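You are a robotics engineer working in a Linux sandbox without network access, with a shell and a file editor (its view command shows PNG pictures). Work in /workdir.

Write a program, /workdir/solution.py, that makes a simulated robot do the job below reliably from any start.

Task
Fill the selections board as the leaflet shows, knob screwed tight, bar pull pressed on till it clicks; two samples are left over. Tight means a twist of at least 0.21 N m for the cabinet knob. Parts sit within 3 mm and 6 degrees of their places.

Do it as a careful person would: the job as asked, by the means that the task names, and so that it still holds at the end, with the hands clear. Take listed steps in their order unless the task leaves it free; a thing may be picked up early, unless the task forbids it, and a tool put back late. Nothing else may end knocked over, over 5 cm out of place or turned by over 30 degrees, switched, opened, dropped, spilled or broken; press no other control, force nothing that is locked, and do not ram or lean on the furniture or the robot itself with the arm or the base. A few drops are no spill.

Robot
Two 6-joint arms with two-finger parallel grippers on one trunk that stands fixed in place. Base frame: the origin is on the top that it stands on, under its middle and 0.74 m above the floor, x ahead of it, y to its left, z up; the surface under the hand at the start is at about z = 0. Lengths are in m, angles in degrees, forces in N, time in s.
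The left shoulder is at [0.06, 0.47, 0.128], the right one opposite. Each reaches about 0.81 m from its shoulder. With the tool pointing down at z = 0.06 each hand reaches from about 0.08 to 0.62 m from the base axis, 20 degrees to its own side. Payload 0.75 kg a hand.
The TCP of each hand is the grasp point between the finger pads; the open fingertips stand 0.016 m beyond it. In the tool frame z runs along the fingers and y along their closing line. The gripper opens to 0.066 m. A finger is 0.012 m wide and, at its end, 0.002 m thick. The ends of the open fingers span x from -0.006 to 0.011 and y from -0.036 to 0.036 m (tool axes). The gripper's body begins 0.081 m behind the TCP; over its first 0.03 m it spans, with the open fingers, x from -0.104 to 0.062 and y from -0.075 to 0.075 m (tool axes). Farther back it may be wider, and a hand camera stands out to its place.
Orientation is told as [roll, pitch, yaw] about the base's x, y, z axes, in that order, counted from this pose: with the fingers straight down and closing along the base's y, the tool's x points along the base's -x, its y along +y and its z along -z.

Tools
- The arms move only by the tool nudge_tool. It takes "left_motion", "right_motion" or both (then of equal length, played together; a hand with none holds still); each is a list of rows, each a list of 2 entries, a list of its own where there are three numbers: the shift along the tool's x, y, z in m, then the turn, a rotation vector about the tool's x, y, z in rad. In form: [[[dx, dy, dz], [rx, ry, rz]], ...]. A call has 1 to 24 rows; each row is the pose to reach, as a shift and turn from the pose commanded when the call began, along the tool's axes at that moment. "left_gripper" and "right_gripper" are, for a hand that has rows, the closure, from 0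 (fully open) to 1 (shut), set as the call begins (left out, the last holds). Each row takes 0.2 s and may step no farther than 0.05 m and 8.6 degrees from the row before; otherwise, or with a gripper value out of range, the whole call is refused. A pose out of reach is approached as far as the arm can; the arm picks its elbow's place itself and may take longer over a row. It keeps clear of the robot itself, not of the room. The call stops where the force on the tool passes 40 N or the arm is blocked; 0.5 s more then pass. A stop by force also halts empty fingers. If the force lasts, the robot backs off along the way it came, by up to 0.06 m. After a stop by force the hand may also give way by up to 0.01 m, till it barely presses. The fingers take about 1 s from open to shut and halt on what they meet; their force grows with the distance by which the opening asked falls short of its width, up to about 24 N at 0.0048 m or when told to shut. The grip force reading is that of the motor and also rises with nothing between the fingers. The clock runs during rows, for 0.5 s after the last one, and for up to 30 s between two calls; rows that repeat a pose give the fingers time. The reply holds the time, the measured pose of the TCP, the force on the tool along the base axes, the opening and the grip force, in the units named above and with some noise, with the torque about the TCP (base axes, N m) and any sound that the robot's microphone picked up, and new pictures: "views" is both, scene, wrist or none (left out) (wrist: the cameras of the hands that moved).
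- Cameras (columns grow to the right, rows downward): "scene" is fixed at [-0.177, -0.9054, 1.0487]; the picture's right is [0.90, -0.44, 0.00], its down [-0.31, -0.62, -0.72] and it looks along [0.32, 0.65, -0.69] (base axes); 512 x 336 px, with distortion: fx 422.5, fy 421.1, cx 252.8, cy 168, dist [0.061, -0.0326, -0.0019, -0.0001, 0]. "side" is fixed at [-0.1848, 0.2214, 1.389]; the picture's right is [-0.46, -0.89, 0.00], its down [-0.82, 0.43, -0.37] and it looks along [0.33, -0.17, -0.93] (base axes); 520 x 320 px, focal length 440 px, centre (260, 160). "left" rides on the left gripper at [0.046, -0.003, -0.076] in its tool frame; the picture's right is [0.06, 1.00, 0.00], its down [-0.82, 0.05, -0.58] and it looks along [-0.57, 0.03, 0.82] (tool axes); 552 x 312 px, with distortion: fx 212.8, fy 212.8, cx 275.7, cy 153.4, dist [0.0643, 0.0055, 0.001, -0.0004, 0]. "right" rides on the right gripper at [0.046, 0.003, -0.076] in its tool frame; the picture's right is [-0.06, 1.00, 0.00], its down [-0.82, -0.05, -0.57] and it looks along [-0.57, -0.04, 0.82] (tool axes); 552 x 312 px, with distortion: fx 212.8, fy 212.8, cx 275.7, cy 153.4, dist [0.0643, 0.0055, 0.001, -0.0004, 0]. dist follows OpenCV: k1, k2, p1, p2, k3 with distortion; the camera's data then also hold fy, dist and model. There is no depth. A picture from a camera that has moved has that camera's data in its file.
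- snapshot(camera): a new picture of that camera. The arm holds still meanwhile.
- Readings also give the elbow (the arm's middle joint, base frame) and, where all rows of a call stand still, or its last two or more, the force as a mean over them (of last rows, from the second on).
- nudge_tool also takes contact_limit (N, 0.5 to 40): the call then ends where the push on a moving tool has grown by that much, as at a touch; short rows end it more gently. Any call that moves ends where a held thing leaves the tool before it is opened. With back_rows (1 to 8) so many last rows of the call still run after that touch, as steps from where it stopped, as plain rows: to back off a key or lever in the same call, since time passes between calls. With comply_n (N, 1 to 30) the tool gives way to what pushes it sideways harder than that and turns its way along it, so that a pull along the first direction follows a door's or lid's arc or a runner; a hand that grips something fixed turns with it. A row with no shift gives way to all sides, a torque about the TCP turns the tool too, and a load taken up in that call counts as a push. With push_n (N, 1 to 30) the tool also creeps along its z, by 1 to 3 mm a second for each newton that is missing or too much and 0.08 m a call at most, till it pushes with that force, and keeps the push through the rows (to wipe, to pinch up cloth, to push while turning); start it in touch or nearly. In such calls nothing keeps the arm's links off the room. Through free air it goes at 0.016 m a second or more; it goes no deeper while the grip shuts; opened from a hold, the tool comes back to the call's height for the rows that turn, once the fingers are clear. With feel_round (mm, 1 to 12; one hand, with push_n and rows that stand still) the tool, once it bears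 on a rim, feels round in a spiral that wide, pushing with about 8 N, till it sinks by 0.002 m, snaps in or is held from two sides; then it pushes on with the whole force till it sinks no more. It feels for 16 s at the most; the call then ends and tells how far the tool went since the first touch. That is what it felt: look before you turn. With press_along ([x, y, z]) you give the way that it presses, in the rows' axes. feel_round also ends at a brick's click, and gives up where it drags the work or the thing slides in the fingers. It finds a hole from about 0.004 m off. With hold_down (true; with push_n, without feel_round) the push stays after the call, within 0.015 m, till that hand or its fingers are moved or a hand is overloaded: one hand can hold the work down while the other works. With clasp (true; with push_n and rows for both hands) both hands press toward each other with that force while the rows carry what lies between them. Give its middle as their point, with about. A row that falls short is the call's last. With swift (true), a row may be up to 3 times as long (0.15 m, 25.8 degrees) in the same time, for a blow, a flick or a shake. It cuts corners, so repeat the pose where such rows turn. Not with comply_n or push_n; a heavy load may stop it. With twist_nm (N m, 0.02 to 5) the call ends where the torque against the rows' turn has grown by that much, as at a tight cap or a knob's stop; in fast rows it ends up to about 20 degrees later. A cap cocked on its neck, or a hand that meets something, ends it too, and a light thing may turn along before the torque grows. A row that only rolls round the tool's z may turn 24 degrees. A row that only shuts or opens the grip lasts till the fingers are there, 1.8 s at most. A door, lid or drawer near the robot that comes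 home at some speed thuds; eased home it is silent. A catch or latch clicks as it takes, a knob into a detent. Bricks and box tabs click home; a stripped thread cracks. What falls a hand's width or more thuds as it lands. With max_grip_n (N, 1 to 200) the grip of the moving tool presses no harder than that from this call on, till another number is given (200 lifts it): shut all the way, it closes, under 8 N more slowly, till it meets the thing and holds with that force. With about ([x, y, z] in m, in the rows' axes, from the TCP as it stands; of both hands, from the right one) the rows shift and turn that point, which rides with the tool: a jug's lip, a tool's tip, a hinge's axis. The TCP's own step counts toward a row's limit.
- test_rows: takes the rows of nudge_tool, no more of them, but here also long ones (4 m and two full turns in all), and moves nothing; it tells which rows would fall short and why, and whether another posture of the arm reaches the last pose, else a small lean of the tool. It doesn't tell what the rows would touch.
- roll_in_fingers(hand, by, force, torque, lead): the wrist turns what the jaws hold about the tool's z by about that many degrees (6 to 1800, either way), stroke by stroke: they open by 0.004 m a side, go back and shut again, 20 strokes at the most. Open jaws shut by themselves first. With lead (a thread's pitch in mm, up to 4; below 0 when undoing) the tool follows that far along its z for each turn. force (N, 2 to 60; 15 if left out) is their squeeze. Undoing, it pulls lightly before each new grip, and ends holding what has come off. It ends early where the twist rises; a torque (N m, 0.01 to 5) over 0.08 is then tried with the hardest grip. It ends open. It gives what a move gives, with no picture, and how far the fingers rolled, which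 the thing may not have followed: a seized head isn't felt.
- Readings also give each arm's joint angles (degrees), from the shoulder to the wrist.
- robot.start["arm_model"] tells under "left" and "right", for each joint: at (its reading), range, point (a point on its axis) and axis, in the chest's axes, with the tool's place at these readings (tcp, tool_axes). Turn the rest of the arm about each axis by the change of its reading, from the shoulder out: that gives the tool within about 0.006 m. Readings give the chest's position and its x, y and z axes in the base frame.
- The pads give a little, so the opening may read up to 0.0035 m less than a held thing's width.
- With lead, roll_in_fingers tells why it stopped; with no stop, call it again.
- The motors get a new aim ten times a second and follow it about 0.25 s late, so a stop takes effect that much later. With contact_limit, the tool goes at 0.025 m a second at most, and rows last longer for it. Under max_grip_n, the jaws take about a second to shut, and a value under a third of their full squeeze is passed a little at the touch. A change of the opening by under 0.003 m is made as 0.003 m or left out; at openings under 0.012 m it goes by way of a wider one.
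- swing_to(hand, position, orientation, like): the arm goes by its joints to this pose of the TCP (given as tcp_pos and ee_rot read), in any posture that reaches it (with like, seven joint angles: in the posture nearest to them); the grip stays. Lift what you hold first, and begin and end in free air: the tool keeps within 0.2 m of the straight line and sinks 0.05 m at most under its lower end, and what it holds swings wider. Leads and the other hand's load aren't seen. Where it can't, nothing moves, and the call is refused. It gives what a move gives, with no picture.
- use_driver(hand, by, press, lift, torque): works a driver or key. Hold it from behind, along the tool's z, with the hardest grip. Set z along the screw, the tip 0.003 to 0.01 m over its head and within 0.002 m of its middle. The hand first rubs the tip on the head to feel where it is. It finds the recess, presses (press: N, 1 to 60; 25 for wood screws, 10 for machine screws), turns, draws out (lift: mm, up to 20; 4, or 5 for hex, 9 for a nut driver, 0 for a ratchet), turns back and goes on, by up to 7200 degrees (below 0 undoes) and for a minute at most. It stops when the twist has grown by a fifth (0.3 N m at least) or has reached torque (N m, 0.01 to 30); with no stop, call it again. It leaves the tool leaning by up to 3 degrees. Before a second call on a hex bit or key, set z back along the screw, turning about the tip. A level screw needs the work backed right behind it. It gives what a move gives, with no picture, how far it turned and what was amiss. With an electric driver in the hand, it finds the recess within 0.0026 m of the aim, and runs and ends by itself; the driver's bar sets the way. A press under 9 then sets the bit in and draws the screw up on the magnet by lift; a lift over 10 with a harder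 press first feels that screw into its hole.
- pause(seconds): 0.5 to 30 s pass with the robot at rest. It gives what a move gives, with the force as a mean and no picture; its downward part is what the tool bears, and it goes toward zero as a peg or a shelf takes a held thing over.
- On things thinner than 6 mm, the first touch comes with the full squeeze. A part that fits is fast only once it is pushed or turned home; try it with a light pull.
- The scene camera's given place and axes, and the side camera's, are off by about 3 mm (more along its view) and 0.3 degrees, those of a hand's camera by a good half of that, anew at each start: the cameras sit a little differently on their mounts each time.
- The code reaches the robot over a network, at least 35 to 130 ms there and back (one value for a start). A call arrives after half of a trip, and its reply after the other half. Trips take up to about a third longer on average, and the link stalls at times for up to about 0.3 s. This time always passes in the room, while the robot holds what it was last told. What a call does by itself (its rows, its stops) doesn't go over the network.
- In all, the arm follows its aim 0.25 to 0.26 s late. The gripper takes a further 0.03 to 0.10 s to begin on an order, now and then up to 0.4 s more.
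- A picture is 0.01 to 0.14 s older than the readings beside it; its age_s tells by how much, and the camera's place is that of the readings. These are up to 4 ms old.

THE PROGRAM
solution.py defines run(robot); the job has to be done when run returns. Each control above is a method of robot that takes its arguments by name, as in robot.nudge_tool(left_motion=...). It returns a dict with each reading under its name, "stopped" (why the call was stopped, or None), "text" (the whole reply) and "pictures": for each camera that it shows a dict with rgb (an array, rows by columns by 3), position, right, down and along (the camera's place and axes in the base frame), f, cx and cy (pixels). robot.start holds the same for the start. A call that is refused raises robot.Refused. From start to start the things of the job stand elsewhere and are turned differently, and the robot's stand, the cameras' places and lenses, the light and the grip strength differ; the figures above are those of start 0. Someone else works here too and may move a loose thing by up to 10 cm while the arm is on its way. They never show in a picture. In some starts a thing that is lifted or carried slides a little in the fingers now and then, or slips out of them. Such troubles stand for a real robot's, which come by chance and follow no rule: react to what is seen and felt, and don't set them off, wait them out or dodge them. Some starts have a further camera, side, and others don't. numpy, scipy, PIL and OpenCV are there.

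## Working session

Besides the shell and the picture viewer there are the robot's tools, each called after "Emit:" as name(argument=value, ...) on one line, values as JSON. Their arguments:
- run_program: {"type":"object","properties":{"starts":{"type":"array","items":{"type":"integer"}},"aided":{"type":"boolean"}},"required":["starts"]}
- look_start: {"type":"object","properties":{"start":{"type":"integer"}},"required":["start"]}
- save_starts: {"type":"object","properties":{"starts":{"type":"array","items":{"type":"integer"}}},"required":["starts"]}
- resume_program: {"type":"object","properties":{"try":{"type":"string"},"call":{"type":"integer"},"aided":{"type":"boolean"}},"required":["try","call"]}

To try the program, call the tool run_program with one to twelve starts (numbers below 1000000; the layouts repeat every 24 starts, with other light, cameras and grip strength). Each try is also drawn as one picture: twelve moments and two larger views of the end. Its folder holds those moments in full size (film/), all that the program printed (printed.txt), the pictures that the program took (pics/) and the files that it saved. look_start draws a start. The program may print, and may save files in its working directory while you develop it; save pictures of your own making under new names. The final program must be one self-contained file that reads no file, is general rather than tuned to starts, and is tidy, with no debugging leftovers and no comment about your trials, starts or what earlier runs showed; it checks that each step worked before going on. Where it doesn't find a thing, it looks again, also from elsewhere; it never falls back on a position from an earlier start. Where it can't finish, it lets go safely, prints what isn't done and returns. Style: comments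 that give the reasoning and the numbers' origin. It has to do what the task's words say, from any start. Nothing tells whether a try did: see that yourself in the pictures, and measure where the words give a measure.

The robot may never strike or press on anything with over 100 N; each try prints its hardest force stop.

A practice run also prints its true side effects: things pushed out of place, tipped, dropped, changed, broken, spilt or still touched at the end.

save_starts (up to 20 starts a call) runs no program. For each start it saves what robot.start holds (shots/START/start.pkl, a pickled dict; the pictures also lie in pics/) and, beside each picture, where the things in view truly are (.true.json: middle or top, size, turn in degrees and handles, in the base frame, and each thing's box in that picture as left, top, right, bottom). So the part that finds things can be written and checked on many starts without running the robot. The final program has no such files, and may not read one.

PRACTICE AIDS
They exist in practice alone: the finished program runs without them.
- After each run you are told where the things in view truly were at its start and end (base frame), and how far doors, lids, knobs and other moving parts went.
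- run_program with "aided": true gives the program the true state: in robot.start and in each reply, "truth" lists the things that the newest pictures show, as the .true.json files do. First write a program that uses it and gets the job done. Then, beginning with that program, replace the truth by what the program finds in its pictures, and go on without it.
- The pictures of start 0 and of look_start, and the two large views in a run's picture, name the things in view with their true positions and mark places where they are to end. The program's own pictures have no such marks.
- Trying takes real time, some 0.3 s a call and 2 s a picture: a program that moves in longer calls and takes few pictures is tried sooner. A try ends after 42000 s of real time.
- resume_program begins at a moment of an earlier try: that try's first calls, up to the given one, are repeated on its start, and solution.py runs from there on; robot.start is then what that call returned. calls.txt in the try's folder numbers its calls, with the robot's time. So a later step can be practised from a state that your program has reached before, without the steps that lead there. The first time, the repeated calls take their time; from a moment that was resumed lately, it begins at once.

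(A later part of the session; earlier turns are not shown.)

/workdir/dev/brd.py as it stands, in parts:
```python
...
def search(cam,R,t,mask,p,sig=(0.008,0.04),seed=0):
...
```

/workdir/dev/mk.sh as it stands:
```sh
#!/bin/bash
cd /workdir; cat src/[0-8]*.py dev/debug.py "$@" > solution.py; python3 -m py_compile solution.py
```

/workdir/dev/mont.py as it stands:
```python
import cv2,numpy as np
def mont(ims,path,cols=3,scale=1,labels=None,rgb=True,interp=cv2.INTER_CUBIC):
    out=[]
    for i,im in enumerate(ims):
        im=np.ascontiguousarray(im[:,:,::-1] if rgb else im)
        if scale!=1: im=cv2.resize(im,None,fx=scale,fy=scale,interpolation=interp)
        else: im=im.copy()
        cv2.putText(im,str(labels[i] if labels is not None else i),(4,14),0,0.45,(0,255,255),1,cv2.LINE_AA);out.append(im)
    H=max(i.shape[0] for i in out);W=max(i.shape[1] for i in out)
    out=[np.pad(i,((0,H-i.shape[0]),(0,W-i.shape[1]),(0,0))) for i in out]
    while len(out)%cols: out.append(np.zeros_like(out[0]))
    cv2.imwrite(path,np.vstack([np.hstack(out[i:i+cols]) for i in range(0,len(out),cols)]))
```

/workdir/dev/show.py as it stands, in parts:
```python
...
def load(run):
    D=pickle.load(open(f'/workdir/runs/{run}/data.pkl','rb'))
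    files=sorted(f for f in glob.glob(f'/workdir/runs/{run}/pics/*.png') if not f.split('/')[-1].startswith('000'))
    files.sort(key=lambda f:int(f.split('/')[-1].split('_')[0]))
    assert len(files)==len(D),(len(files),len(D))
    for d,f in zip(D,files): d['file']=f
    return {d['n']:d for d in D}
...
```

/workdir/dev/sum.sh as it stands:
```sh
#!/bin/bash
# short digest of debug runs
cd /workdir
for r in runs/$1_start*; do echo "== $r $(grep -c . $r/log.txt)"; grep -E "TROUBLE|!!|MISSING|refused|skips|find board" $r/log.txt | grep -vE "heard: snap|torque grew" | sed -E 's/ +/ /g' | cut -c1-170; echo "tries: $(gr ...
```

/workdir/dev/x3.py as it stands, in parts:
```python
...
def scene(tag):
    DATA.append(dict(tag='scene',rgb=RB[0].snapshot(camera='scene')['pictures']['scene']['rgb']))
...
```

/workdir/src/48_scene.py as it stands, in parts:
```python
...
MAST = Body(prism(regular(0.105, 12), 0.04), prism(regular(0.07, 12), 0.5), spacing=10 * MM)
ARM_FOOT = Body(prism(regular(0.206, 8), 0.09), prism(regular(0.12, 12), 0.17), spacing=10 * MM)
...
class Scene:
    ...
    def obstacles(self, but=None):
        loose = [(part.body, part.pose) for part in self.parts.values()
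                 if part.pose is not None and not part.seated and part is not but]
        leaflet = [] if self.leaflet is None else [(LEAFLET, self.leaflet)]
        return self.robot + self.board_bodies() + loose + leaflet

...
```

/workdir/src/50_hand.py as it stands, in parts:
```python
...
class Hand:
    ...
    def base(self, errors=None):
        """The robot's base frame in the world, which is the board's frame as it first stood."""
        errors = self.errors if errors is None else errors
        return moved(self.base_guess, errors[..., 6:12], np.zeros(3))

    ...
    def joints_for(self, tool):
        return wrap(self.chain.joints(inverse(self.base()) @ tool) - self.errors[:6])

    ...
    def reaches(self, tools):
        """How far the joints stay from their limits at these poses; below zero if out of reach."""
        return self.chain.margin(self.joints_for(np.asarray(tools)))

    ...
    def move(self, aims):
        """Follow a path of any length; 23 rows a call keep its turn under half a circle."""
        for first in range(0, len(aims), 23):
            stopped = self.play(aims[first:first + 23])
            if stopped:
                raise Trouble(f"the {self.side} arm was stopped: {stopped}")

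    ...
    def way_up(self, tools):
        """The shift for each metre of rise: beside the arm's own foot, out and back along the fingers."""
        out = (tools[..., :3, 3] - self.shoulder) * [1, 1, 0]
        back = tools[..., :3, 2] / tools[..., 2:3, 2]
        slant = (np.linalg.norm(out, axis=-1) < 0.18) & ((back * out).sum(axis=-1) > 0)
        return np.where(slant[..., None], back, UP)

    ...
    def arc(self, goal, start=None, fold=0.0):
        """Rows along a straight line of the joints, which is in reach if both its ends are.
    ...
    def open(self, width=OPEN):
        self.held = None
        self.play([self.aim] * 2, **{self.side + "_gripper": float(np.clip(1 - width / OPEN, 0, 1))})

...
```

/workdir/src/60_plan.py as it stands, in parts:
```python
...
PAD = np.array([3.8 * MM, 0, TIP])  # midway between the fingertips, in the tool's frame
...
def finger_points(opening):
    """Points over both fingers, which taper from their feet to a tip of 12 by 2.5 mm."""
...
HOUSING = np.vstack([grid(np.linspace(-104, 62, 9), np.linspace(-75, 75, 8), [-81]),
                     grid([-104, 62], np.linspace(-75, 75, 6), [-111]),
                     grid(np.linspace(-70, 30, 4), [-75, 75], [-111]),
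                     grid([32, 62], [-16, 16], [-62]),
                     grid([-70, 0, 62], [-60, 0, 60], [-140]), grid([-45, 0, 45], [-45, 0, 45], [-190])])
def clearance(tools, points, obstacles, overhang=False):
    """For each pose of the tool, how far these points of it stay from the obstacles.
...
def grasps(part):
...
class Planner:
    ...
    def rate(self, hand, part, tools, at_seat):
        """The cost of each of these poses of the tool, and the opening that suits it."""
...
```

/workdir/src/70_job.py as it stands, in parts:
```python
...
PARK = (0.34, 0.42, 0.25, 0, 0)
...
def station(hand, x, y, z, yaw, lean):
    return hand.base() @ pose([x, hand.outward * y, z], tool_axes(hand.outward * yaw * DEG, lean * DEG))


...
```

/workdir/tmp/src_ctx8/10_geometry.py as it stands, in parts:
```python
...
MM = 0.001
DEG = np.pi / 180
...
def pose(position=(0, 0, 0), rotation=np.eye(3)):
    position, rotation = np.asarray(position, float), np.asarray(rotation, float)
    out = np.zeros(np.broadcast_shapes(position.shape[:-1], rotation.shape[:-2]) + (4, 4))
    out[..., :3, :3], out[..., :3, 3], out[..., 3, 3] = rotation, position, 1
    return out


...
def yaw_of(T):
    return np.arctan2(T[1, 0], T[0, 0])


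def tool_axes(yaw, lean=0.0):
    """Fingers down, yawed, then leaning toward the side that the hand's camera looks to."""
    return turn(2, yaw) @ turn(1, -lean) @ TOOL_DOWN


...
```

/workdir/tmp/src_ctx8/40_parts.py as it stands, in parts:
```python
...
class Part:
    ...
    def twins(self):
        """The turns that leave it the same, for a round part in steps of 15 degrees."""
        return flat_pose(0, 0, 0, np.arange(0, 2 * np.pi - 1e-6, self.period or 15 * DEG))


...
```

Emit:
run_program(starts=[70,71,83,87,90,76], aided=true)

```text
start 70: the program ran to its end; ended at 1191 s after 862 calls; force stops 0; side effects: none; picture: runs/031_start70/film.png
truly, at the start (base frame, m): oak flooring sample middle [0.491, 0.298, 0.01], turned 87.0 degrees; walnut flooring sample middle [0.436, 0.162, 0.01], turned -95.0 degrees; marble counter sample middle [0.176, 0.356, 0.01], turned -96.0 degrees; granite counter sample middle [0.138, 0.143, 0.01], turned -27.0 degrees; teal hexagon tile middle [0.473, -0.086, 0.009], turned -179.0 degrees; orange hexagon tile middle [0.187, -0.484, 0.009], turned -25.0 degrees; green paint puck middle [0.033, -0.336, 0.009], turned -162.0 degrees; blue paint puck middle [0.326, -0.539, 0.009], turned 149.0 degrees; yellow paint puck middle [0.331, -0.439, 0.009], turned -130.0 degrees; knob backplate middle [0.443, -0.332, 0.005], turned 144.0 degrees; cabinet knob middle [0.115, -0.274, 0.015], turned -133.0 degrees; bar pull middle [0.421, -0.461, 0.007], turned 170.0 degrees; selections board middle [0.305, -0.06, 0.023], turned -90.0 degrees; ash flooring sample middle [0.36, 0.25, 0.01], turned -90.0 degrees; pink paint puck middle [0.222, -0.36, 0.009], turned -90.0 degrees; selections leaflet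 middle [0.621, -0.024, 0.133], turned -90.0 degrees
truly, at the end (base frame, m): oak flooring sample middle [0.345, 0.075, 0.022], turned 90.0 degrees; walnut flooring sample middle [0.345, 0.008, 0.022], turned -90.0 degrees; marble counter sample middle [0.377, -0.06, 0.022], turned 0.0 degrees; granite counter sample middle [0.313, -0.06, 0.022], turned 90.0 degrees; teal hexagon tile middle [0.237, 0.075, 0.021], turned 90.0 degrees; orange hexagon tile middle [0.187, -0.484, 0.009], turned -25.0 degrees; green paint puck middle [0.033, -0.336, 0.009], turned -162.0 degrees; blue paint puck middle [0.326, -0.539, 0.009], turned 149.0 degrees; yellow paint puck middle [0.331, -0.439, 0.009], turned -130.0 degrees; knob backplate middle [0.443, -0.332, 0.005], turned 144.0 degrees; cabinet knob middle [0.115, -0.274, 0.015], turned -133.0 degrees; bar pull middle [0.421, -0.461, 0.007], turned 170.0 degrees; pink paint puck middle [0.222, -0.36, 0.009], turned -90.0 degrees; ash flooring sample middle [0.36, 0.25, 0.01], turned -90.0 degrees; porch column middle [0.428, 0.745, 0.024], turned -90.0 degrees; porch column middle [0.472, 0.745, 0.024], turned -90.0 degrees
teal: the teal has slipped out of the fingers
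teal: a pose is out of the right arm's reach
orange: no hand can take the orange from where it is to its place
orange: no hand can take the orange from where it is to its place
orange: no hand can take the orange from where it is to its place
orange: no hand can take the orange from where it is to its place
orange: no hand can take the orange from where it is to its place
orange: no hand can take the orange from where it is to its place
Giving up: the orange could not be fitted, and the later steps have to wait for it
Not done: orange, green, blue, yellow, backplate, knob, pull
calls 862 t 1191.3

start 71: the program ran to its end; ended at 1720 s after 903 calls; force stops 0; side effects: none; picture: runs/031_start71/film.png
truly, at the start (base frame, m): oak flooring sample middle [0.255, 0.405, 0.01], turned -103.0 degrees; walnut flooring sample middle [0.402, 0.228, 0.01], turned -79.0 degrees; marble counter sample middle [0.236, 0.309, 0.01], turned -85.0 degrees; granite counter sample middle [0.232, 0.244, 0.01], turned 2.0 degrees; teal hexagon tile middle [0.529, -0.331, 0.009], turned -74.0 degrees; orange hexagon tile middle [0.111, -0.079, 0.009], turned -154.0 degrees; green paint puck middle [0.016, -0.307, 0.009], turned 135.0 degrees; blue paint puck middle [0.183, -0.451, 0.009], turned 168.0 degrees; yellow paint puck middle [0.371, -0.237, 0.009], turned -87.0 degrees; knob backplate middle [0.336, -0.403, 0.005], turned 179.0 degrees; cabinet knob middle [0.163, -0.265, 0.015], turned -15.0 degrees; bar pull middle [0.386, -0.324, 0.007], turned -118.0 degrees; selections board middle [0.305, -0.01, 0.023], turned -90.0 degrees; pink paint puck middle [0.222, -0.31, 0.009], turned -90.0 degrees; selections leaflet middle [0.585, -0.012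, 0.133], turned -92.0 degrees; ash flooring sample middle [0.36, 0.3, 0.01], turned -90.0 degrees
truly, at the end (base frame, m): oak flooring sample middle [0.345, 0.125, 0.022], turned -90.0 degrees; walnut flooring sample middle [0.345, 0.058, 0.022], turned -90.0 degrees; marble counter sample middle [0.377, -0.01, 0.022], turned 90.0 degrees; granite counter sample middle [0.313, -0.01, 0.022], turned 90.0 degrees; teal hexagon tile middle [0.237, 0.126, 0.021], turned -150.0 degrees; orange hexagon tile middle [0.237, 0.058, 0.021], turned -150.0 degrees; green paint puck middle [0.237, -0.022, 0.021], turned 11.0 degrees; blue paint puck middle [0.237, -0.082, 0.021], turned -72.0 degrees; yellow paint puck middle [0.237, -0.141, 0.021], turned -12.0 degrees; knob backplate middle [0.345, -0.105, 0.03], turned -105.0 degrees; cabinet knob middle [0.345, -0.105, 0.05], turned 66.0 degrees; bar pull middle [0.345, -0.156, 0.047], turned 90.0 degrees; ash flooring sample middle [0.36, 0.3, 0.01], turned -90.0 degrees; pink paint puck middle [0.222, -0.31, 0.009], turned -90.0 degrees; porch column middle [0.428, 0.795, 0.024], turned -90.0 degrees
oak: the oak has slipped out of the fingers
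The board is filled.
calls 903 t 1719.9

start 83: the program ran to its end; ended at 1486 s after 816 calls; force stops 0; side effects: none; picture: runs/031_start83/film.png
truly, at the start (base frame, m): oak flooring sample middle [0.224, 0.413, 0.01], turned 164.0 degrees; walnut flooring sample middle [0.4, 0.228, 0.01], turned 95.0 degrees; marble counter sample middle [0.07, 0.3, 0.01], turned -123.0 degrees; granite counter sample middle [0.187, 0.229, 0.01], turned 112.0 degrees; teal hexagon tile middle [0.455, -0.399, 0.009], turned 169.0 degrees; orange hexagon tile middle [0.279, -0.239, 0.009], turned -64.0 degrees; green paint puck middle [0.356, -0.45, 0.009], turned -30.0 degrees; blue paint puck middle [0.101, -0.23, 0.009], turned 14.0 degrees; yellow paint puck middle [0.498, -0.221, 0.009], turned 150.0 degrees; knob backplate middle [0.354, -0.337, 0.005], turned 11.0 degrees; cabinet knob middle [0.428, -0.482, 0.015], turned -7.0 degrees; bar pull middle [0.215, -0.412, 0.007], turned -5.0 degrees; selections board middle [0.305, -0.01, 0.023], turned -90.0 degrees; ash flooring sample middle [0.36, 0.3, 0.01], turned -90.0 degrees; selections leaflet middle [0.6, 0.08, 0.133], turned -84.0 degrees; pink paint puck middle [0.222, -0.31, 0.009], turned -90.0 degrees
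truly, at the end (base frame, m): oak flooring sample middle [0.345, 0.125, 0.022], turned 90.0 degrees; walnut flooring sample middle [0.345, 0.058, 0.022], turned 90.0 degrees; marble counter sample middle [0.377, -0.01, 0.022], turned 90.0 degrees; granite counter sample middle [0.313, -0.01, 0.022], turned -180.0 degrees; teal hexagon tile middle [0.237, 0.126, 0.021], turned 90.0 degrees; orange hexagon tile middle [0.237, 0.059, 0.021], turned -150.0 degrees; green paint puck middle [0.237, -0.021, 0.021], turned -19.0 degrees; blue paint puck middle [0.238, -0.082, 0.021], turned -16.0 degrees; yellow paint puck middle [0.237, -0.142, 0.021], turned -48.0 degrees; knob backplate middle [0.345, -0.105, 0.03], turned 44.0 degrees; cabinet knob middle [0.345, -0.105, 0.05], turned 132.0 degrees; bar pull middle [0.345, -0.156, 0.047], turned 90.0 degrees; ash flooring sample middle [0.36, 0.3, 0.01], turned -90.0 degrees; pink paint puck middle [0.222, -0.31, 0.009], turned -90.0 degrees
backplate: the backplate is not where it was
The board is filled.
calls 816 t 1485.8

start 87: the program ran to its end; ended at 1470 s after 759 calls; force stops 0; side effects: none; picture: runs/031_start87/film.png
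truly, at the start (base frame, m): oak flooring sample middle [0.264, 0.475, 0.01], turned 63.0 degrees; walnut flooring sample middle [0.313, 0.284, 0.01], turned -89.0 degrees; marble counter sample middle [0.068, 0.239, 0.01], turned 19.0 degrees; granite counter sample middle [0.182, 0.307, 0.01], turned -65.0 degrees; teal hexagon tile middle [0.012, -0.155, 0.009], turned -51.0 degrees; orange hexagon tile middle [0.324, -0.187, 0.009], turned 100.0 degrees; green paint puck middle [0.417, -0.383, 0.009], turned -27.0 degrees; blue paint puck middle [0.074, -0.077, 0.009], turned 100.0 degrees; yellow paint puck middle [0.296, -0.258, 0.009], turned 62.0 degrees; knob backplate middle [0.264, -0.368, 0.005], turned -151.0 degrees; cabinet knob middle [0.477, -0.23, 0.015], turned -109.0 degrees; bar pull middle [0.19, -0.394, 0.007], turned -22.0 degrees; ash flooring sample middle [0.31, 0.35, 0.01], turned -90.0 degrees; selections board middle [0.255, 0.04, 0.023], turned -90.0 degrees; selections leaflet middle [0.554, 0.039, 0.133], turned -90.0 degrees; pink paint puck middle [0.172, -0.26, 0.009], turned -90.0 degrees
truly, at the end (base frame, m): oak flooring sample middle [0.295, 0.175, 0.022], turned 90.0 degrees; walnut flooring sample middle [0.295, 0.108, 0.022], turned -90.0 degrees; marble counter sample middle [0.327, 0.04, 0.022], turned 0.0 degrees; granite counter sample middle [0.263, 0.04, 0.022], turned 0.0 degrees; teal hexagon tile middle [0.186, 0.175, 0.021], turned 150.0 degrees; orange hexagon tile middle [0.187, 0.108, 0.021], turned -150.0 degrees; green paint puck middle [0.187, 0.028, 0.021], turned -42.0 degrees; blue paint puck middle [0.187, -0.033, 0.021], turned -95.0 degrees; yellow paint puck middle [0.187, -0.092, 0.021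], turned 152.0 degrees; knob backplate middle [0.295, -0.056, 0.03], turned -91.0 degrees; cabinet knob middle [0.295, -0.055, 0.05], turned 152.0 degrees; bar pull middle [0.295, -0.106, 0.047], turned 90.0 degrees; ash flooring sample middle [0.31, 0.35, 0.01], turned -90.0 degrees; pink paint puck middle [0.172, -0.26, 0.009], turned -90.0 degrees
The board is filled.
calls 759 t 1469.7

start 90: the program ran to its end; ended at 1214 s after 803 calls; force stops 0; side effects: none; picture: runs/031_start90/film.png
truly, at the start (base frame, m): oak flooring sample middle [0.374, 0.464, 0.01], turned -14.0 degrees; walnut flooring sample middle [0.289, 0.282, 0.01], turned -93.0 degrees; marble counter sample middle [0.035, 0.277, 0.01], turned -70.0 degrees; granite counter sample middle [0.072, 0.16, 0.01], turned -12.0 degrees; teal hexagon tile middle [0.44, -0.249, 0.009], turned -100.0 degrees; orange hexagon tile middle [0.18, -0.405, 0.009], turned -94.0 degrees; green paint puck middle [0.333, -0.24, 0.009], turned 58.0 degrees; blue paint puck middle [0.099, -0.224, 0.009], turned -99.0 degrees; yellow paint puck middle [0.254, -0.374, 0.009], turned -48.0 degrees; knob backplate middle [0.085, -0.343, 0.005], turned 40.0 degrees; cabinet knob middle [0.023, -0.199, 0.015], turned -71.0 degrees; bar pull middle [0.399, -0.352, 0.007], turned -166.0 degrees; selections leaflet middle [0.511, 0.077, 0.133], turned -95.0 degrees; ash flooring sample middle [0.31, 0.35, 0.01], turned -90.0 degrees; selections board middle [0.255, 0.04, 0.023], turned -90.0 degrees; pink paint puck middle [0.172, -0.26, 0.009], turned -90.0 degrees
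truly, at the end (base frame, m): oak flooring sample middle [0.294, 0.175, 0.022], turned -90.0 degrees; walnut flooring sample middle [0.294, 0.108, 0.022], turned 90.0 degrees; marble counter sample middle [0.327, 0.04, 0.022], turned -90.0 degrees; granite counter sample middle [0.263, 0.04, 0.022], turned 0.0 degrees; teal hexagon tile middle [0.187, 0.175, 0.021], turned 150.0 degrees; orange hexagon tile middle [0.187, 0.108, 0.021], turned 90.0 degrees; green paint puck middle [0.187, 0.029, 0.021], turned 13.0 degrees; blue paint puck middle [0.188, -0.032, 0.021], turned -130.0 degrees; yellow paint puck middle [0.187, -0.091, 0.021], turned 57.0 degrees; knob backplate middle [0.085, -0.343, 0.005], turned 40.0 degrees; cabinet knob middle [0.023, -0.199, 0.015], turned -71.0 degrees; bar pull middle [0.399, -0.352, 0.007], turned -166.0 degrees; ash flooring sample middle [0.31, 0.35, 0.01], turned -90.0 degrees; pink paint puck middle [0.172, -0.26, 0.009], turned -90.0 degrees; selections leaflet middle [0.511, 0.077, 0.133], turned -95.0 degrees
backplate: no hand can take the backplate from where it is to its place
backplate: no hand can take the backplate from where it is to its place
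backplate: no hand can take the backplate from where it is to its place
backplate: no hand can take the backplate from where it is to its place
backplate: no hand can take the backplate from where it is to its place
backplate: no hand can take the backplate from where it is to its place
Giving up: the backplate could not be fitted, and the later steps have to wait for it
Not done: backplate, knob, pull
calls 803 t 1214.3

start 76: the program ran to its end; ended at 1632 s after 864 calls; force stops 0; side effects: none; picture: runs/031_start76/film.png
truly, at the start (base frame, m): oak flooring sample middle [0.245, 0.454, 0.01], turned 58.0 degrees; walnut flooring sample middle [0.34, 0.226, 0.01], turned -102.0 degrees; marble counter sample middle [0.23, 0.32, 0.01], turned -130.0 degrees; granite counter sample middle [0.138, 0.099, 0.01], turned 49.0 degrees; teal hexagon tile middle [0.307, -0.256, 0.009], turned 123.0 degrees; orange hexagon tile middle [0.474, -0.37, 0.009], turned 15.0 degrees; green paint puck middle [0.37, -0.361, 0.009], turned -173.0 degrees; blue paint puck middle [0.098, -0.048, 0.009], turned 106.0 degrees; yellow paint puck middle [0.46, -0.123, 0.009], turned 174.0 degrees; knob backplate middle [0.102, -0.136, 0.005], turned 32.0 degrees; cabinet knob middle [0.249, -0.399, 0.015], turned 178.0 degrees; bar pull middle [0.019, -0.191, 0.007], turned 20.0 degrees; selections board middle [0.305, -0.01, 0.023], turned -90.0 degrees; ash flooring sample middle [0.36, 0.3, 0.01], turned -90.0 degrees; pink paint puck middle [0.222, -0.31, 0.009], turned -90.0 degrees; selections leaflet middle [0.605, 0.045, 0.133], turned -93.0 degrees
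truly, at the end (base frame, m): oak flooring sample middle [0.345, 0.125, 0.022], turned 90.0 degrees; walnut flooring sample middle [0.345, 0.058, 0.022], turned 90.0 degrees; marble counter sample middle [0.377, -0.011, 0.022], turned 0.0 degrees; granite counter sample middle [0.312, -0.01, 0.022], turned 90.0 degrees; teal hexagon tile middle [0.237, 0.125, 0.021], turned -30.0 degrees; orange hexagon tile middle [0.237, 0.058, 0.021], turned -30.0 degrees; green paint puck middle [0.237, -0.022, 0.021], turned -66.0 degrees; blue paint puck middle [0.236, -0.083, 0.021], turned -118.0 degrees; yellow paint puck middle [0.236, -0.143, 0.021], turned 129.0 degrees; knob backplate middle [0.344, -0.105, 0.03], turned 66.0 degrees; cabinet knob middle [0.345, -0.105, 0.05], turned -57.0 degrees; bar pull middle [0.345, -0.156, 0.047], turned -90.0 degrees; ash flooring sample middle [0.36, 0.3, 0.01], turned -90.0 degrees; pink paint puck middle [0.222, -0.31, 0.009], turned -90.0 degrees
green: the green has slipped out of the fingers
The board is filled.
calls 864 t 1631.5
```

```bash
cd /workdir && dev/sum.sh 031 | head -90; grep -h "test_rows" runs/031_start70/moves.txt | cut -c1-330 | tail -8; echo;  grep -h "test_rows" runs/031_start90/moves.txt | cut -c1-330 | tail -6
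```

```text
== runs/031_start70 307
305 !! nudge_tool ['stopped in row 10 (right hand): the held thing left the tool; the commanded pose is now the measured one']
305 TROUBLE the teal has slipped out of the fingers T[129. 58. 22.] y124.0 t80
314 find board [ 0.5 -0.1 -0.2 0. 0. 0.1] 0.9798387096774194
384 TROUBLE a pose is out of the right arm's reach T[121. 55. 20.] y142.0 t42
392 find board [-0.3 0. -0. -0. 0. -0. ] 0.979253112033195
531 TROUBLE no hand can take the orange from where it is to its place T[-118. -424. 9.] y-25.0 t0
540 find board [ 0. -0.2 0. -0. 0. -0.2] 1.0
599 TROUBLE no hand can take the orange from where it is to its place T[-118. -424. 9.] y-25.0 t0
605 find board [-0. 0.1 0.1 -0. 0. 0. ] 1.0
664 TROUBLE no hand can take the orange from where it is to its place T[-118. -424. 9.] y-25.0 t0
670 find board [ 0. 0.2 -0. -0. 0. -0. ] 0.9948979591836735
729 TROUBLE no hand can take the orange from where it is to its place T[-118. -424. 9.] y-25.0 t0
735 find board [-0.1 -0.3 0. -0. 0. -0. ] 1.0
794 TROUBLE no hand can take the orange from where it is to its place T[-118. -424. 9.] y-25.0 t0
800 find board [-0.1 0. -0. -0. 0. -0. ] 0.9948717948717949
859 TROUBLE no hand can take the orange from where it is to its place T[-118. -424. 9.] y-25.0 t0
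tries: oak1 waln1 marb1 gran2 teal2  takes: 13
== runs/031_start71 672
111 !! nudge_tool ['stopped in row 5 (left hand): the held thing left the tool; the commanded pose is now the measured one']
111 TROUBLE the oak has slipped out of the fingers T[-56. 416. 10.] y-104.0 t0
119 find board [ 0.4 -0.1 0. 0. -0. 0. ] 0.9648093841642229
tries: oak1 waln1 marb1 gran1 teal1 oran1 gree1 blue1 yell1 back1 knob3 pull3  takes: 14
twist n 13 0.36 0.36]
== runs/031_start76 628
372 !! nudge_tool ['stopped in row 3 (right hand): the held thing left the tool; the commanded pose is now the measured one']
372 TROUBLE the green has slipped out of the fingers T[-68. -12. 21.] y-37.0 t0
381 find board [ 0.1 0.2 0.1 -0. 0.1 0. ] 0.9305019305019305
780 !! nudge_tool ["right hand out of reach, approached as far as the arm can: row 1 (row 1: the arm can't take that pose from this posture; short by 0.0 m and 3.0 degree
tries: oak2 waln1 marb1 gran1 teal1 oran1 gree1 blue1 yell1 back1 knob1 pull1  takes: 15
twist n 16 0.35 0.33]
== runs/031_start83 567
447 TROUBLE the backplate is not where it was T[ 52. -269. 5.] y10.0 t0
455 find board [ 0.1 0.2 -0. -0. 0. 0.1] 0.9861111111111112
tries: oak1 waln1 marb1 gran1 teal1 oran1 gree1 blue1 yell1 back1 knob1 pull1  takes: 13
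twist n 22 0.33 0.35]
== runs/031_start87 579
tries: oak1 waln1 marb1 gran1 teal1 oran1 gree1 blue1 yell1 back1 knob1 pull1  takes: 14
twist n 15 0.34 0.38]
== runs/031_start90 362
472 TROUBLE no hand can take the backplate from where it is to its place T[-170. -383. 5.] y40.0 t0
481 find board [-0.3 -0.5 0.1 -0. 0. 0.2] 0.9642857142857143
540 TROUBLE no hand can take the backplate from where it is to its place T[-170. -383. 5.] y40.0 t0
546 find board [-0.1 -0.1 0.1 -0. 0. -0. ] 0.9772727272727273
605 TROUBLE no hand can take the backplate from where it is to its place T[-170. -383. 5.] y40.0 t0
611 find board [ 0.2 0.2 0.1 0. 0. -0. ] 0.9659090909090909
670 TROUBLE no hand can take the backplate from where it is to its place T[-170. -383. 5.] y40.0 t0
676 find board [-0.1 -0.1 -0.1 0. 0. 0. ] 0.9622641509433962
735 TROUBLE no hand can take the backplate from where it is to its place T[-170. -383. 5.] y40.0 t0
741 find board [ 0.1 -0. 0.2 -0. 0. 0. ] 0.9507575757575758
800 TROUBLE no hand can take the backplate from where it is to its place T[-170. -383. 5.] y40.0 t0
tries: oak1 waln1 marb1 gran1 teal1 oran2 gree1 blue1 yell1  takes: 16
```

```bash
cd /workdir && cat > tmp/ck.py <<'E'
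exec(open('/workdir/dev/load.py').read())
import io,zlib
class FakeRobot:
    class Refused(Exception): pass
    def test_rows(s,**k): return dict(text='every row is in reach')
class Un(pickle.Unpickler):
    def persistent_load(s,i): return FakeRobot() if i=='robot' else globals()[i]
def log(*a,**k): pass
def ck(f):
    job,things,n,tr,b0=Un(io.BytesIO(zlib.decompress(open(f,'rb').read()))).load()
    return job,things,tr,b0
E
cat > tmp/f1.py <<'E'
exec(open('/workdir/tmp/ck.py').read())
for r in sorted(glob.glob('/workdir/runs/031_*')+glob.glob('/workdir/runs/026_*')):
    f=glob.glob(r+'/ck_*fit_oak.bin')[0];job,_,tr,b0=ck(f);B=b0[0]
    o=[]
    for h,(b,T) in zip(job.hands,job.scene.robot[1:]):
        true=h.chain.shoulder-B
        o.append(f"{h.side[0]} own {((h.shoulder-true)*1000).round(1)} used {((T[:2,3]-true[:2])*1000).round(1)} yaw {yaw_of(h.base())/DEG:.1f} e {(h.errors[:6]/DEG).round(1)}")
    print(r[-11:],*o)
E
python3 tmp/f1.py
```

```text
Traceback (most recent call last):
  File "/workdir/tmp/f1.py", line 3, in <module>
    f=glob.glob(r+'/ck_*fit_oak.bin')[0];job,_,tr,b0=ck(f);B=b0[0]
      ~~~~~~~~~~~~~~~~~~~~~~~~~~~~~~~^^^
IndexError: list index out of range
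```

```bash
cd /workdir && sed -i "s#glob.glob('/workdir/runs/031_\*')+glob.glob('/workdir/runs/026_\*')#glob.glob('/workdir/runs/031_start*')+glob.glob('/workdir/runs/026_start*')#" tmp/f1.py && python3 tmp/f1.py; ls runs | tail -12
```

```text
029_start44
029_start46
029_start47
029_start49
029_start66
030_start22
031_start70
031_start71
031_start76
031_start83
031_start87
031_start90Traceback (most recent call last):
  File "/workdir/tmp/f1.py", line 3, in <module>
    f=glob.glob(r+'/ck_*fit_oak.bin')[0];job,_,tr,b0=ck(f);B=b0[0]
      ~~~~~~~~~~~~~~~~~~~~~~~~~~~~~~~^^^
IndexError: list index out of range
```

```bash
cd /workdir && sed -i "s#+glob.glob('/workdir/runs/026_start\*')##" tmp/f1.py && ls runs/031_start70 runs/026_start*/ | head -40; python3 tmp/f1.py
```

```text
runs/026_start10/:
calls.txt
data.pkl
film
film.png
log.txt
moves.txt
pics
printed.txt
solution.py

runs/026_start11/:
calls.txt
data.pkl
film
film.png
log.txt
moves.txt
pics
printed.txt
solution.py

runs/026_start3/:
calls.txt
data.pkl
film
film.png
log.txt
moves.txt
pics
printed.txt
solution.py

runs/026_start4/:
calls.txt
data.pkl
film
film.png
log.txt
moves.txt
031_start70 l own [-4.4  2.  -0.8] used [-5.3  1.3] yaw 0.9 e [ 0.  -0.2 -0.3  2.4 -0.5  1.9] r own [-3.   0.3 -0.8] used [8.8 1.4] yaw 0.4 e [ 0.   0.3 -0.5 -1.3 -0.2 -0. ]
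031_start71 l own [-6.6  0.6  0.6] used [-5.8  0. ] yaw 0.2 e [-0.   0.4  0.3  0.6 -2.6 -1.9] r own [ 2.5  1.8 -0.4] used [-3.1  0. ] yaw 0.7 e [ 0.   0.5  0.3 -2.5  0.4  2.5]
031_start76 l own [-4.8 -1.  -0.3] used [-4.4 -1.6] yaw -0.1 e [ 0.   0.6 -0.7 -0.3 -0.2 -0.9] r own [ 2.1 -1.7  1.2] used [-5.6 -1.6] yaw -0.4 e [0.  0.6 0.4 1.4 0.1 1. ]
031_start83 l own [8.2 2.3 0.9] used [8.3 1.5] yaw 0.4 e [0.  0.1 0.4 1.8 1.8 1.3] r own [-5.7  1.  -1.5] used [15.6  1.5] yaw 0.3 e [ 0.   0.8 -0.5 -1.1 -1.  -0.7]
031_start87 l own [ 2.7 -1.6  1.1] used [ 3.5 -1.2] yaw -0.7 e [ 0.   0.4 -0.1 -2.5  0.8  0. ] r own [-8.1 -0.   0.2] used [-7.6 -1.2] yaw -0.2 e [-0.  -0.2 -0.4  0.2 -1.6 -0.1]
031_start90 l own [-4.7  0.2 -0.7] used [-4.  -0.6] yaw 0.3 e [-0.   0.5 -0.1  0.9 -1.2 -2.1] r own [ 3.9 -5.5 -0.7] used [ 1.2 -0.6] yaw -2.0 e [-0.1  0.6 -0.2  6.4  1.4 -2.5]
```

```bash
cd /workdir && cat > tmp/f2.py <<'E'
exec(open('/workdir/tmp/ck.py').read())
def why(job,name,own=True,top=8):
    S=job.scene;P=job.planner;p=S.parts[name]
    if own: S.robot=[(MAST,S.robot[0][1])]+[(ARM_FOOT,h.base()@pose(h.chain.shoulder*[1,1,0])) for h in job.hands]
    else: S.robot=[(MAST,S.robot[0][1])]+[(ARM_FOOT,T) for _,T in S.robot[1:]]
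    h=job.hands[1];print(name,p.pose[:3,3]*1000,'rel',(p.pose[:3,3]-h.shoulder)*1000)
    rows=[]
    for g in grasps(p):
        tools=p.pose@p.twins()@g.tool
        c,o=P.rate(h,p,tools,False)
        mid,ris=(pose(tools[:,:3,3]+z*h.way_up(tools),tools[:,:3,:3]) for z in(.025,.065))
        ob=S.obstacles(p)
        for k in range(len(tools)):
            if h.reaches(tools[k])>0:
                f=finger_points(p.width+0.012)
                rows.append((c[k]+g.cost,round(np.degrees(np.arccos(-tools[k][2,2]))),k,round(h.reaches(tools[k])/DEG),round(h.reaches(ris[k])/DEG),
                  [round(1000*clearance(T[k:k+1],pts,o_,ov)[0]) for T,pts,o_,ov in((tools,HOUSING,ob,False),(ris,HOUSING,ob,False),(tools,f,ob,True),(mid,f,S.robot,False))]))
    rows.sort(key=lambda r:(r[0],-min(r[5])))
    for r in rows[:top]: print('  ',round(r[0],1),*r[1:])
if __name__=='__main__':
  for r,n in(('031_start90','backplate'),('031_start70','orange'),('029_start46','orange')):
    for own in(False,True):
        job,*_=ck(glob.glob(f'/workdir/runs/{r}/ck_*fit_{n}.bin')[0]);why(job,n,own,5)
E
python3 tmp/f2.py; sed -n 140,200p src/40_parts.py
```

```text
backplate [-170.13 -384.44   -0.67] rel [  21.02  130.85 -128.  ]
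   inf 20 4 29 40 [4, 40, 5, 13]
   inf 20 5 30 40 [4, 40, 11, 19]
   inf 20 6 30 40 [4, 40, 13, 26]
   inf 20 7 29 40 [4, 40, 7, 16]
   inf 20 3 28 38 [4, 40, -2, 7]
backplate [-170.13 -384.44   -0.67] rel [  21.02  130.85 -128.  ]
   3.3 20 6 30 40 [8, 40, 13, 30]
   3.3 20 5 30 40 [8, 40, 13, 24]
   3.6 20 7 29 40 [8, 40, 11, 20]
   3.8 20 4 29 40 [8, 40, 7, 16]
   inf 20 17 0 0 [3, 28, 13, 23]
orange [-117.72 -423.8     0.51] rel [ 130.41  -14.21 -126.74]
   inf 30 4 35 40 [15, 40, -2, 11]
   inf 30 1 2 3 [8, 40, -2, 11]
   inf 20 4 29 40 [8, 40, -3, 5]
   inf 10 4 24 33 [-2, 21, -8, -3]
   inf 30 5 32 42 [13, 40, -10, 3]
orange [-117.72 -423.8     0.51] rel [ 130.41  -14.21 -126.74]
   1.9 30 4 35 40 [20, 40, 10, 23]
   2.0 20 4 29 40 [16, 40, 8, 16]
   4.7 30 5 32 42 [20, 40, 2, 14]
   5.8 10 4 24 33 [8, 34, 4, 9]
   inf 30 1 2 3 [18, 40, 10, 23]
orange [-117.33 -423.87    0.23] rel [ 130.46  -13.94 -126.3 ]
   inf 20 4 30 40 [7, 40, -1, 7]
   inf 30 4 35 40 [11, 40, -1, 12]
   inf 30 1 2 3 [10, 40, -1, 12]
   inf 10 4 24 33 [-4, 23, -7, -2]
   inf 30 5 32 42 [11, 40, -9, 3]
orange [-117.33 -423.87    0.23] rel [ 130.46  -13.94 -126.3 ]
   1.9 30 4 35 40 [20, 40, 10, 23]
   2.0 20 4 30 40 [16, 40, 8, 16]
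   5.2 30 5 32 42 [20, 40, 2, 14]
   5.7 10 4 24 33 [8, 34, 4, 9]
   inf 30 1 2 3 [18, 40, 10, 23]
class Part:
    """A loose thing. Its frame is that of its seated attitude, the origin under its middle."""

    def __init__(self, name, colour, body, period, width, rests=(pose(),)):
        self.name, self.colour, self.body = name, colour, body
        self.period = period  # the turn about z after which it looks the same; 0 if round
        self.width = width  # between the fingers
        self.rests = rests  # the ways in which it can lie on a level top
        self.height = body.high[2]
        self.pose = None  # where it was last seen
        self.seated = False

    def off(self, T, seat):
        """At T, how far its highest corner is above where it belongs, and its middle beside that."""
        gaps = apply(T, self.body.corners) - apply(seat, self.body.corners)
        return gaps[:, 2].max(), np.linalg.norm(gaps.mean(axis=0)[:2])

    def lowest(self, T):
        return apply(T, self.body.corners)[:, 2].min()

    def twins(self):
        """The turns that leave it the same, for a round part in steps of 15 degrees."""
        return flat_pose(0, 0, 0, np.arange(0, 2 * np.pi - 1e-6, self.period or 15 * DEG))


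POST = 32 * MM  # from the pull's middle to each of its posts


def make_parts():
    # The bevels are those with which fits of seated parts come out at their true height.
    slab = Body(bevelled(rectangle(110 * MM, 46 * MM), 19 * MM, 0.4 * MM))
    square = Body(bevelled(rectangle(45 * MM, 45 * MM), 20 * MM, 0.8 * MM))
    hexagon = Body(bevelled(regular(42 * MM, 6), 18 * MM, 0.8 * MM))
    puck = Body(bevelled(disc(38 * MM), 18 * MM, 1.2 * MM))
    plate = Body(prism(disc(34 * MM), 10 * MM))
    head = [(disc(across * MM), z * MM) for across, z in ((30, 15.5), (32, 17.5), (32, 25.6), (26.3, 29))]
    knob = Body(prism(disc(17.2 * MM), 16 * MM), stack(*head))
    pull = Body(bevelled(rectangle(100 * MM, 12.2 * MM), 33 * MM, 1.1 * MM, 20.2 * MM),
                *(prism(rectangle(12.8 * MM, 12.8 * MM) + [x, 0], 22 * MM) for x in (-POST, POST)),
                spacing=np.array([2.5, 0.7, 2.5]) * MM)  # its short ends have to count in a fit, too
    on_its_side = pose([0, 16.5 * MM, 6.5 * MM], turn(0, 90 * DEG))
    parts = ([Part(name, name, slab, 180 * DEG, 46 * MM) for name in ("oak", "walnut", "ash")]
             + [Part(name, name, square, 90 * DEG, 45 * MM) for name in ("marble", "granite")]
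             + [Part(name, name, hexagon, 60 * DEG, 42 * MM) for name in ("teal", "orange")]
             + [Part(name, name, puck, 0, 38 * MM) for name in ("green", "blue", "yellow", "pink")]
             + [Part("backplate", "brass", plate, 0, 34 * MM), Part("knob", "brass", knob, 0, 32 * MM),
                Part("pull", "brass", pull, 180 * DEG, 13 * MM, (pose(), on_its_side))])
    return {part.name: part for part in parts}


def stepped(T, frame, steps):
    """T after steps that are told in, and turn about the origin of, frame."""
    return frame @ moved(pose(), steps) @ inverse(frame) @ T


def seen_edges(part, view, T):
    return part.body.edges(apply(inverse(T), view.pose[None, :3, 3])[0])


def colour_scores(part, views, T, poses):
    """For poses near T: is the part's colour just inside its top and not just outside its outline?
```

```bash
cd /workdir && cat > tmp/exp.py <<'E'

import re
def run(robot):
    h=Hand(robot,'right');h.move(h.arc(station(h,*PARK)));h.open(0.05)
    sh=h.chain.shoulder
    def first(tools):
        t=robot.test_rows(**h.rows(tools)[1])['text']
        m=re.search(r'short: row (\d+)',t)
        return (int(m.group(1))-1,'b' if 'body' in t else '?') if m else (None,'')
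    for az in(0,22.5,90):
      for yaw,lean in ((0,10),(0,0),(0,-10),(0,-20),(0,-30),(30,-20),(90,0),(150,20)):
        out=[]
        for z in(7,14,30,60,100):
            rs=np.linspace(0.19,0.098,24);ax=tool_axes((az+yaw)*DEG,lean*DEG)
            tools=np.array([pose(np.r_[sh[:2]+r*np.array([np.cos(az*DEG),np.sin(az*DEG)]),z*MM]-ax@PAD,ax) for r in rs])
            ok=np.isfinite(h.joints_for(tools)).all(1)&(abs(h.joints_for(tools)-np.clip(h.joints_for(tools),*h.chain.limits.T))<1e-6).all(1)
            if ok.sum()<2: out.append(f'{z}:-');continue
            k,why=first(tools[ok]);out.append(f'{z}:'+(f'<{rs[ok][-1]*1000:.0f}' if k is None else f'{rs[ok][k]*1000:.0f}{why}'))
        print(az,yaw,lean,*out)
E
dev/mk.sh tmp/exp.py
```

```text
(no output)
```

Emit:
run_program(starts=[22], aided=true)

```text
start 22: the program ran to its end; ended at 9 s after 122 calls; force stops 0; side effects: none; picture: runs/032_start22/film.png
truly, at the start (base frame, m): oak flooring sample middle [0.491, 0.298, 0.01], turned 87.0 degrees; walnut flooring sample middle [0.436, 0.162, 0.01], turned -95.0 degrees; marble counter sample middle [0.176, 0.356, 0.01], turned -96.0 degrees; granite counter sample middle [0.138, 0.143, 0.01], turned -27.0 degrees; teal hexagon tile middle [0.473, -0.086, 0.009], turned -179.0 degrees; orange hexagon tile middle [0.187, -0.484, 0.009], turned -25.0 degrees; green paint puck middle [0.033, -0.336, 0.009], turned -162.0 degrees; blue paint puck middle [0.326, -0.539, 0.009], turned 149.0 degrees; yellow paint puck middle [0.331, -0.439, 0.009], turned -130.0 degrees; knob backplate middle [0.444, -0.332, 0.005], turned 144.0 degrees; cabinet knob middle [0.115, -0.274, 0.015], turned -133.0 degrees; bar pull middle [0.421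, -0.461, 0.007], turned 170.0 degrees; ash flooring sample middle [0.36, 0.25, 0.01], turned -90.0 degrees; selections board middle [0.305, -0.06, 0.023], turned -90.0 degrees; pink paint puck middle [0.222, -0.36, 0.009], turned -90.0 degrees; selections leaflet middle [0.621, -0.023, 0.133], turned -90.0 degrees
truly, at the end (base frame, m): oak flooring sample middle [0.491, 0.298, 0.01], turned 87.0 degrees; walnut flooring sample middle [0.436, 0.162, 0.01], turned -95.0 degrees; marble counter sample middle [0.176, 0.356, 0.01], turned -96.0 degrees; granite counter sample middle [0.138, 0.143, 0.01], turned -27.0 degrees; teal hexagon tile middle [0.473, -0.086, 0.009], turned -179.0 degrees; orange hexagon tile middle [0.187, -0.484, 0.009], turned -25.0 degrees; green paint puck middle [0.033, -0.336, 0.009], turned -162.0 degrees; blue paint puck middle [0.326, -0.539, 0.009], turned 149.0 degrees; yellow paint puck middle [0.331, -0.439, 0.009], turned -130.0 degrees; knob backplate middle [0.444, -0.332, 0.005], turned 144.0 degrees; cabinet knob middle [0.115, -0.274, 0.015], turned -133.0 degrees; bar pull middle [0.421, -0.461, 0.007], turned 170.0 degrees; ash flooring sample middle [0.36, 0.25, 0.01], turned -90.0 degrees; selections board middle [0.305, -0.06, 0.023], turned -90.0 degrees; pink paint puck middle [0.222, -0.36, 0.009], turned -90.0 degrees; selections leaflet middle [0.621, -0.023, 0.133], turned -90.0 degrees
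0 0 10 7:166b 14:142b 30:134b 60:118b 100:<98
0 0 0 7:130b 14:130b 30:122b 60:114b 100:<98
0 0 -10 7:118b 14:118b 30:110b 60:110b 100:<98
0 0 -20 7:106b 14:106b 30:110b 60:110b 100:<98
0 0 -30 7:102b 14:102b 30:110b 60:110b 100:<98
0 30 -20 7:126b 14:126b 30:122b 60:122b 100:<98
0 90 0 7:158b 14:158b 30:154b 60:138b 100:<98
0 150 20 7:134b 14:134b 30:134b 60:126b 100:<98
22.5 0 10 7:146b 14:142b 30:134b 60:118b 100:<98
22.5 0 0 7:130b 14:130b 30:122b 60:114b 100:<98
22.5 0 -10 7:118b 14:118b 30:114b 60:114b 100:<98
22.5 0 -20 7:106b 14:110b 30:114b 60:114b 100:<98
22.5 0 -30 7:102b 14:106b 30:114b 60:114b 100:<98
22.5 30 -20 7:126b 14:126b 30:126b 60:126b 100:<98
22.5 90 0 7:162b 14:158b 30:158b 60:146b 100:<98
22.5 150 20 7:122b 14:122b 30:122b 60:122b 100:<98
90 0 10 7:166b 14:138b 30:134b 60:118b 100:<98
90 0 0 7:126b 14:126b 30:122b 60:114b 100:<98
90 0 -10 7:114b 14:114b 30:110b 60:110b 100:<98
90 0 -20 7:106b 14:106b 30:110b 60:110b 100:<98
90 0 -30 7:98b 14:102b 30:110b 60:110b 100:<98
90 30 -20 7:126b 14:126b 30:122b 60:122b 100:<98
90 90 0 7:158b 14:158b 30:154b 60:142b 100:<98
90 150 20 7:190? 14:190? 30:190? 60:190? 100:190?
```

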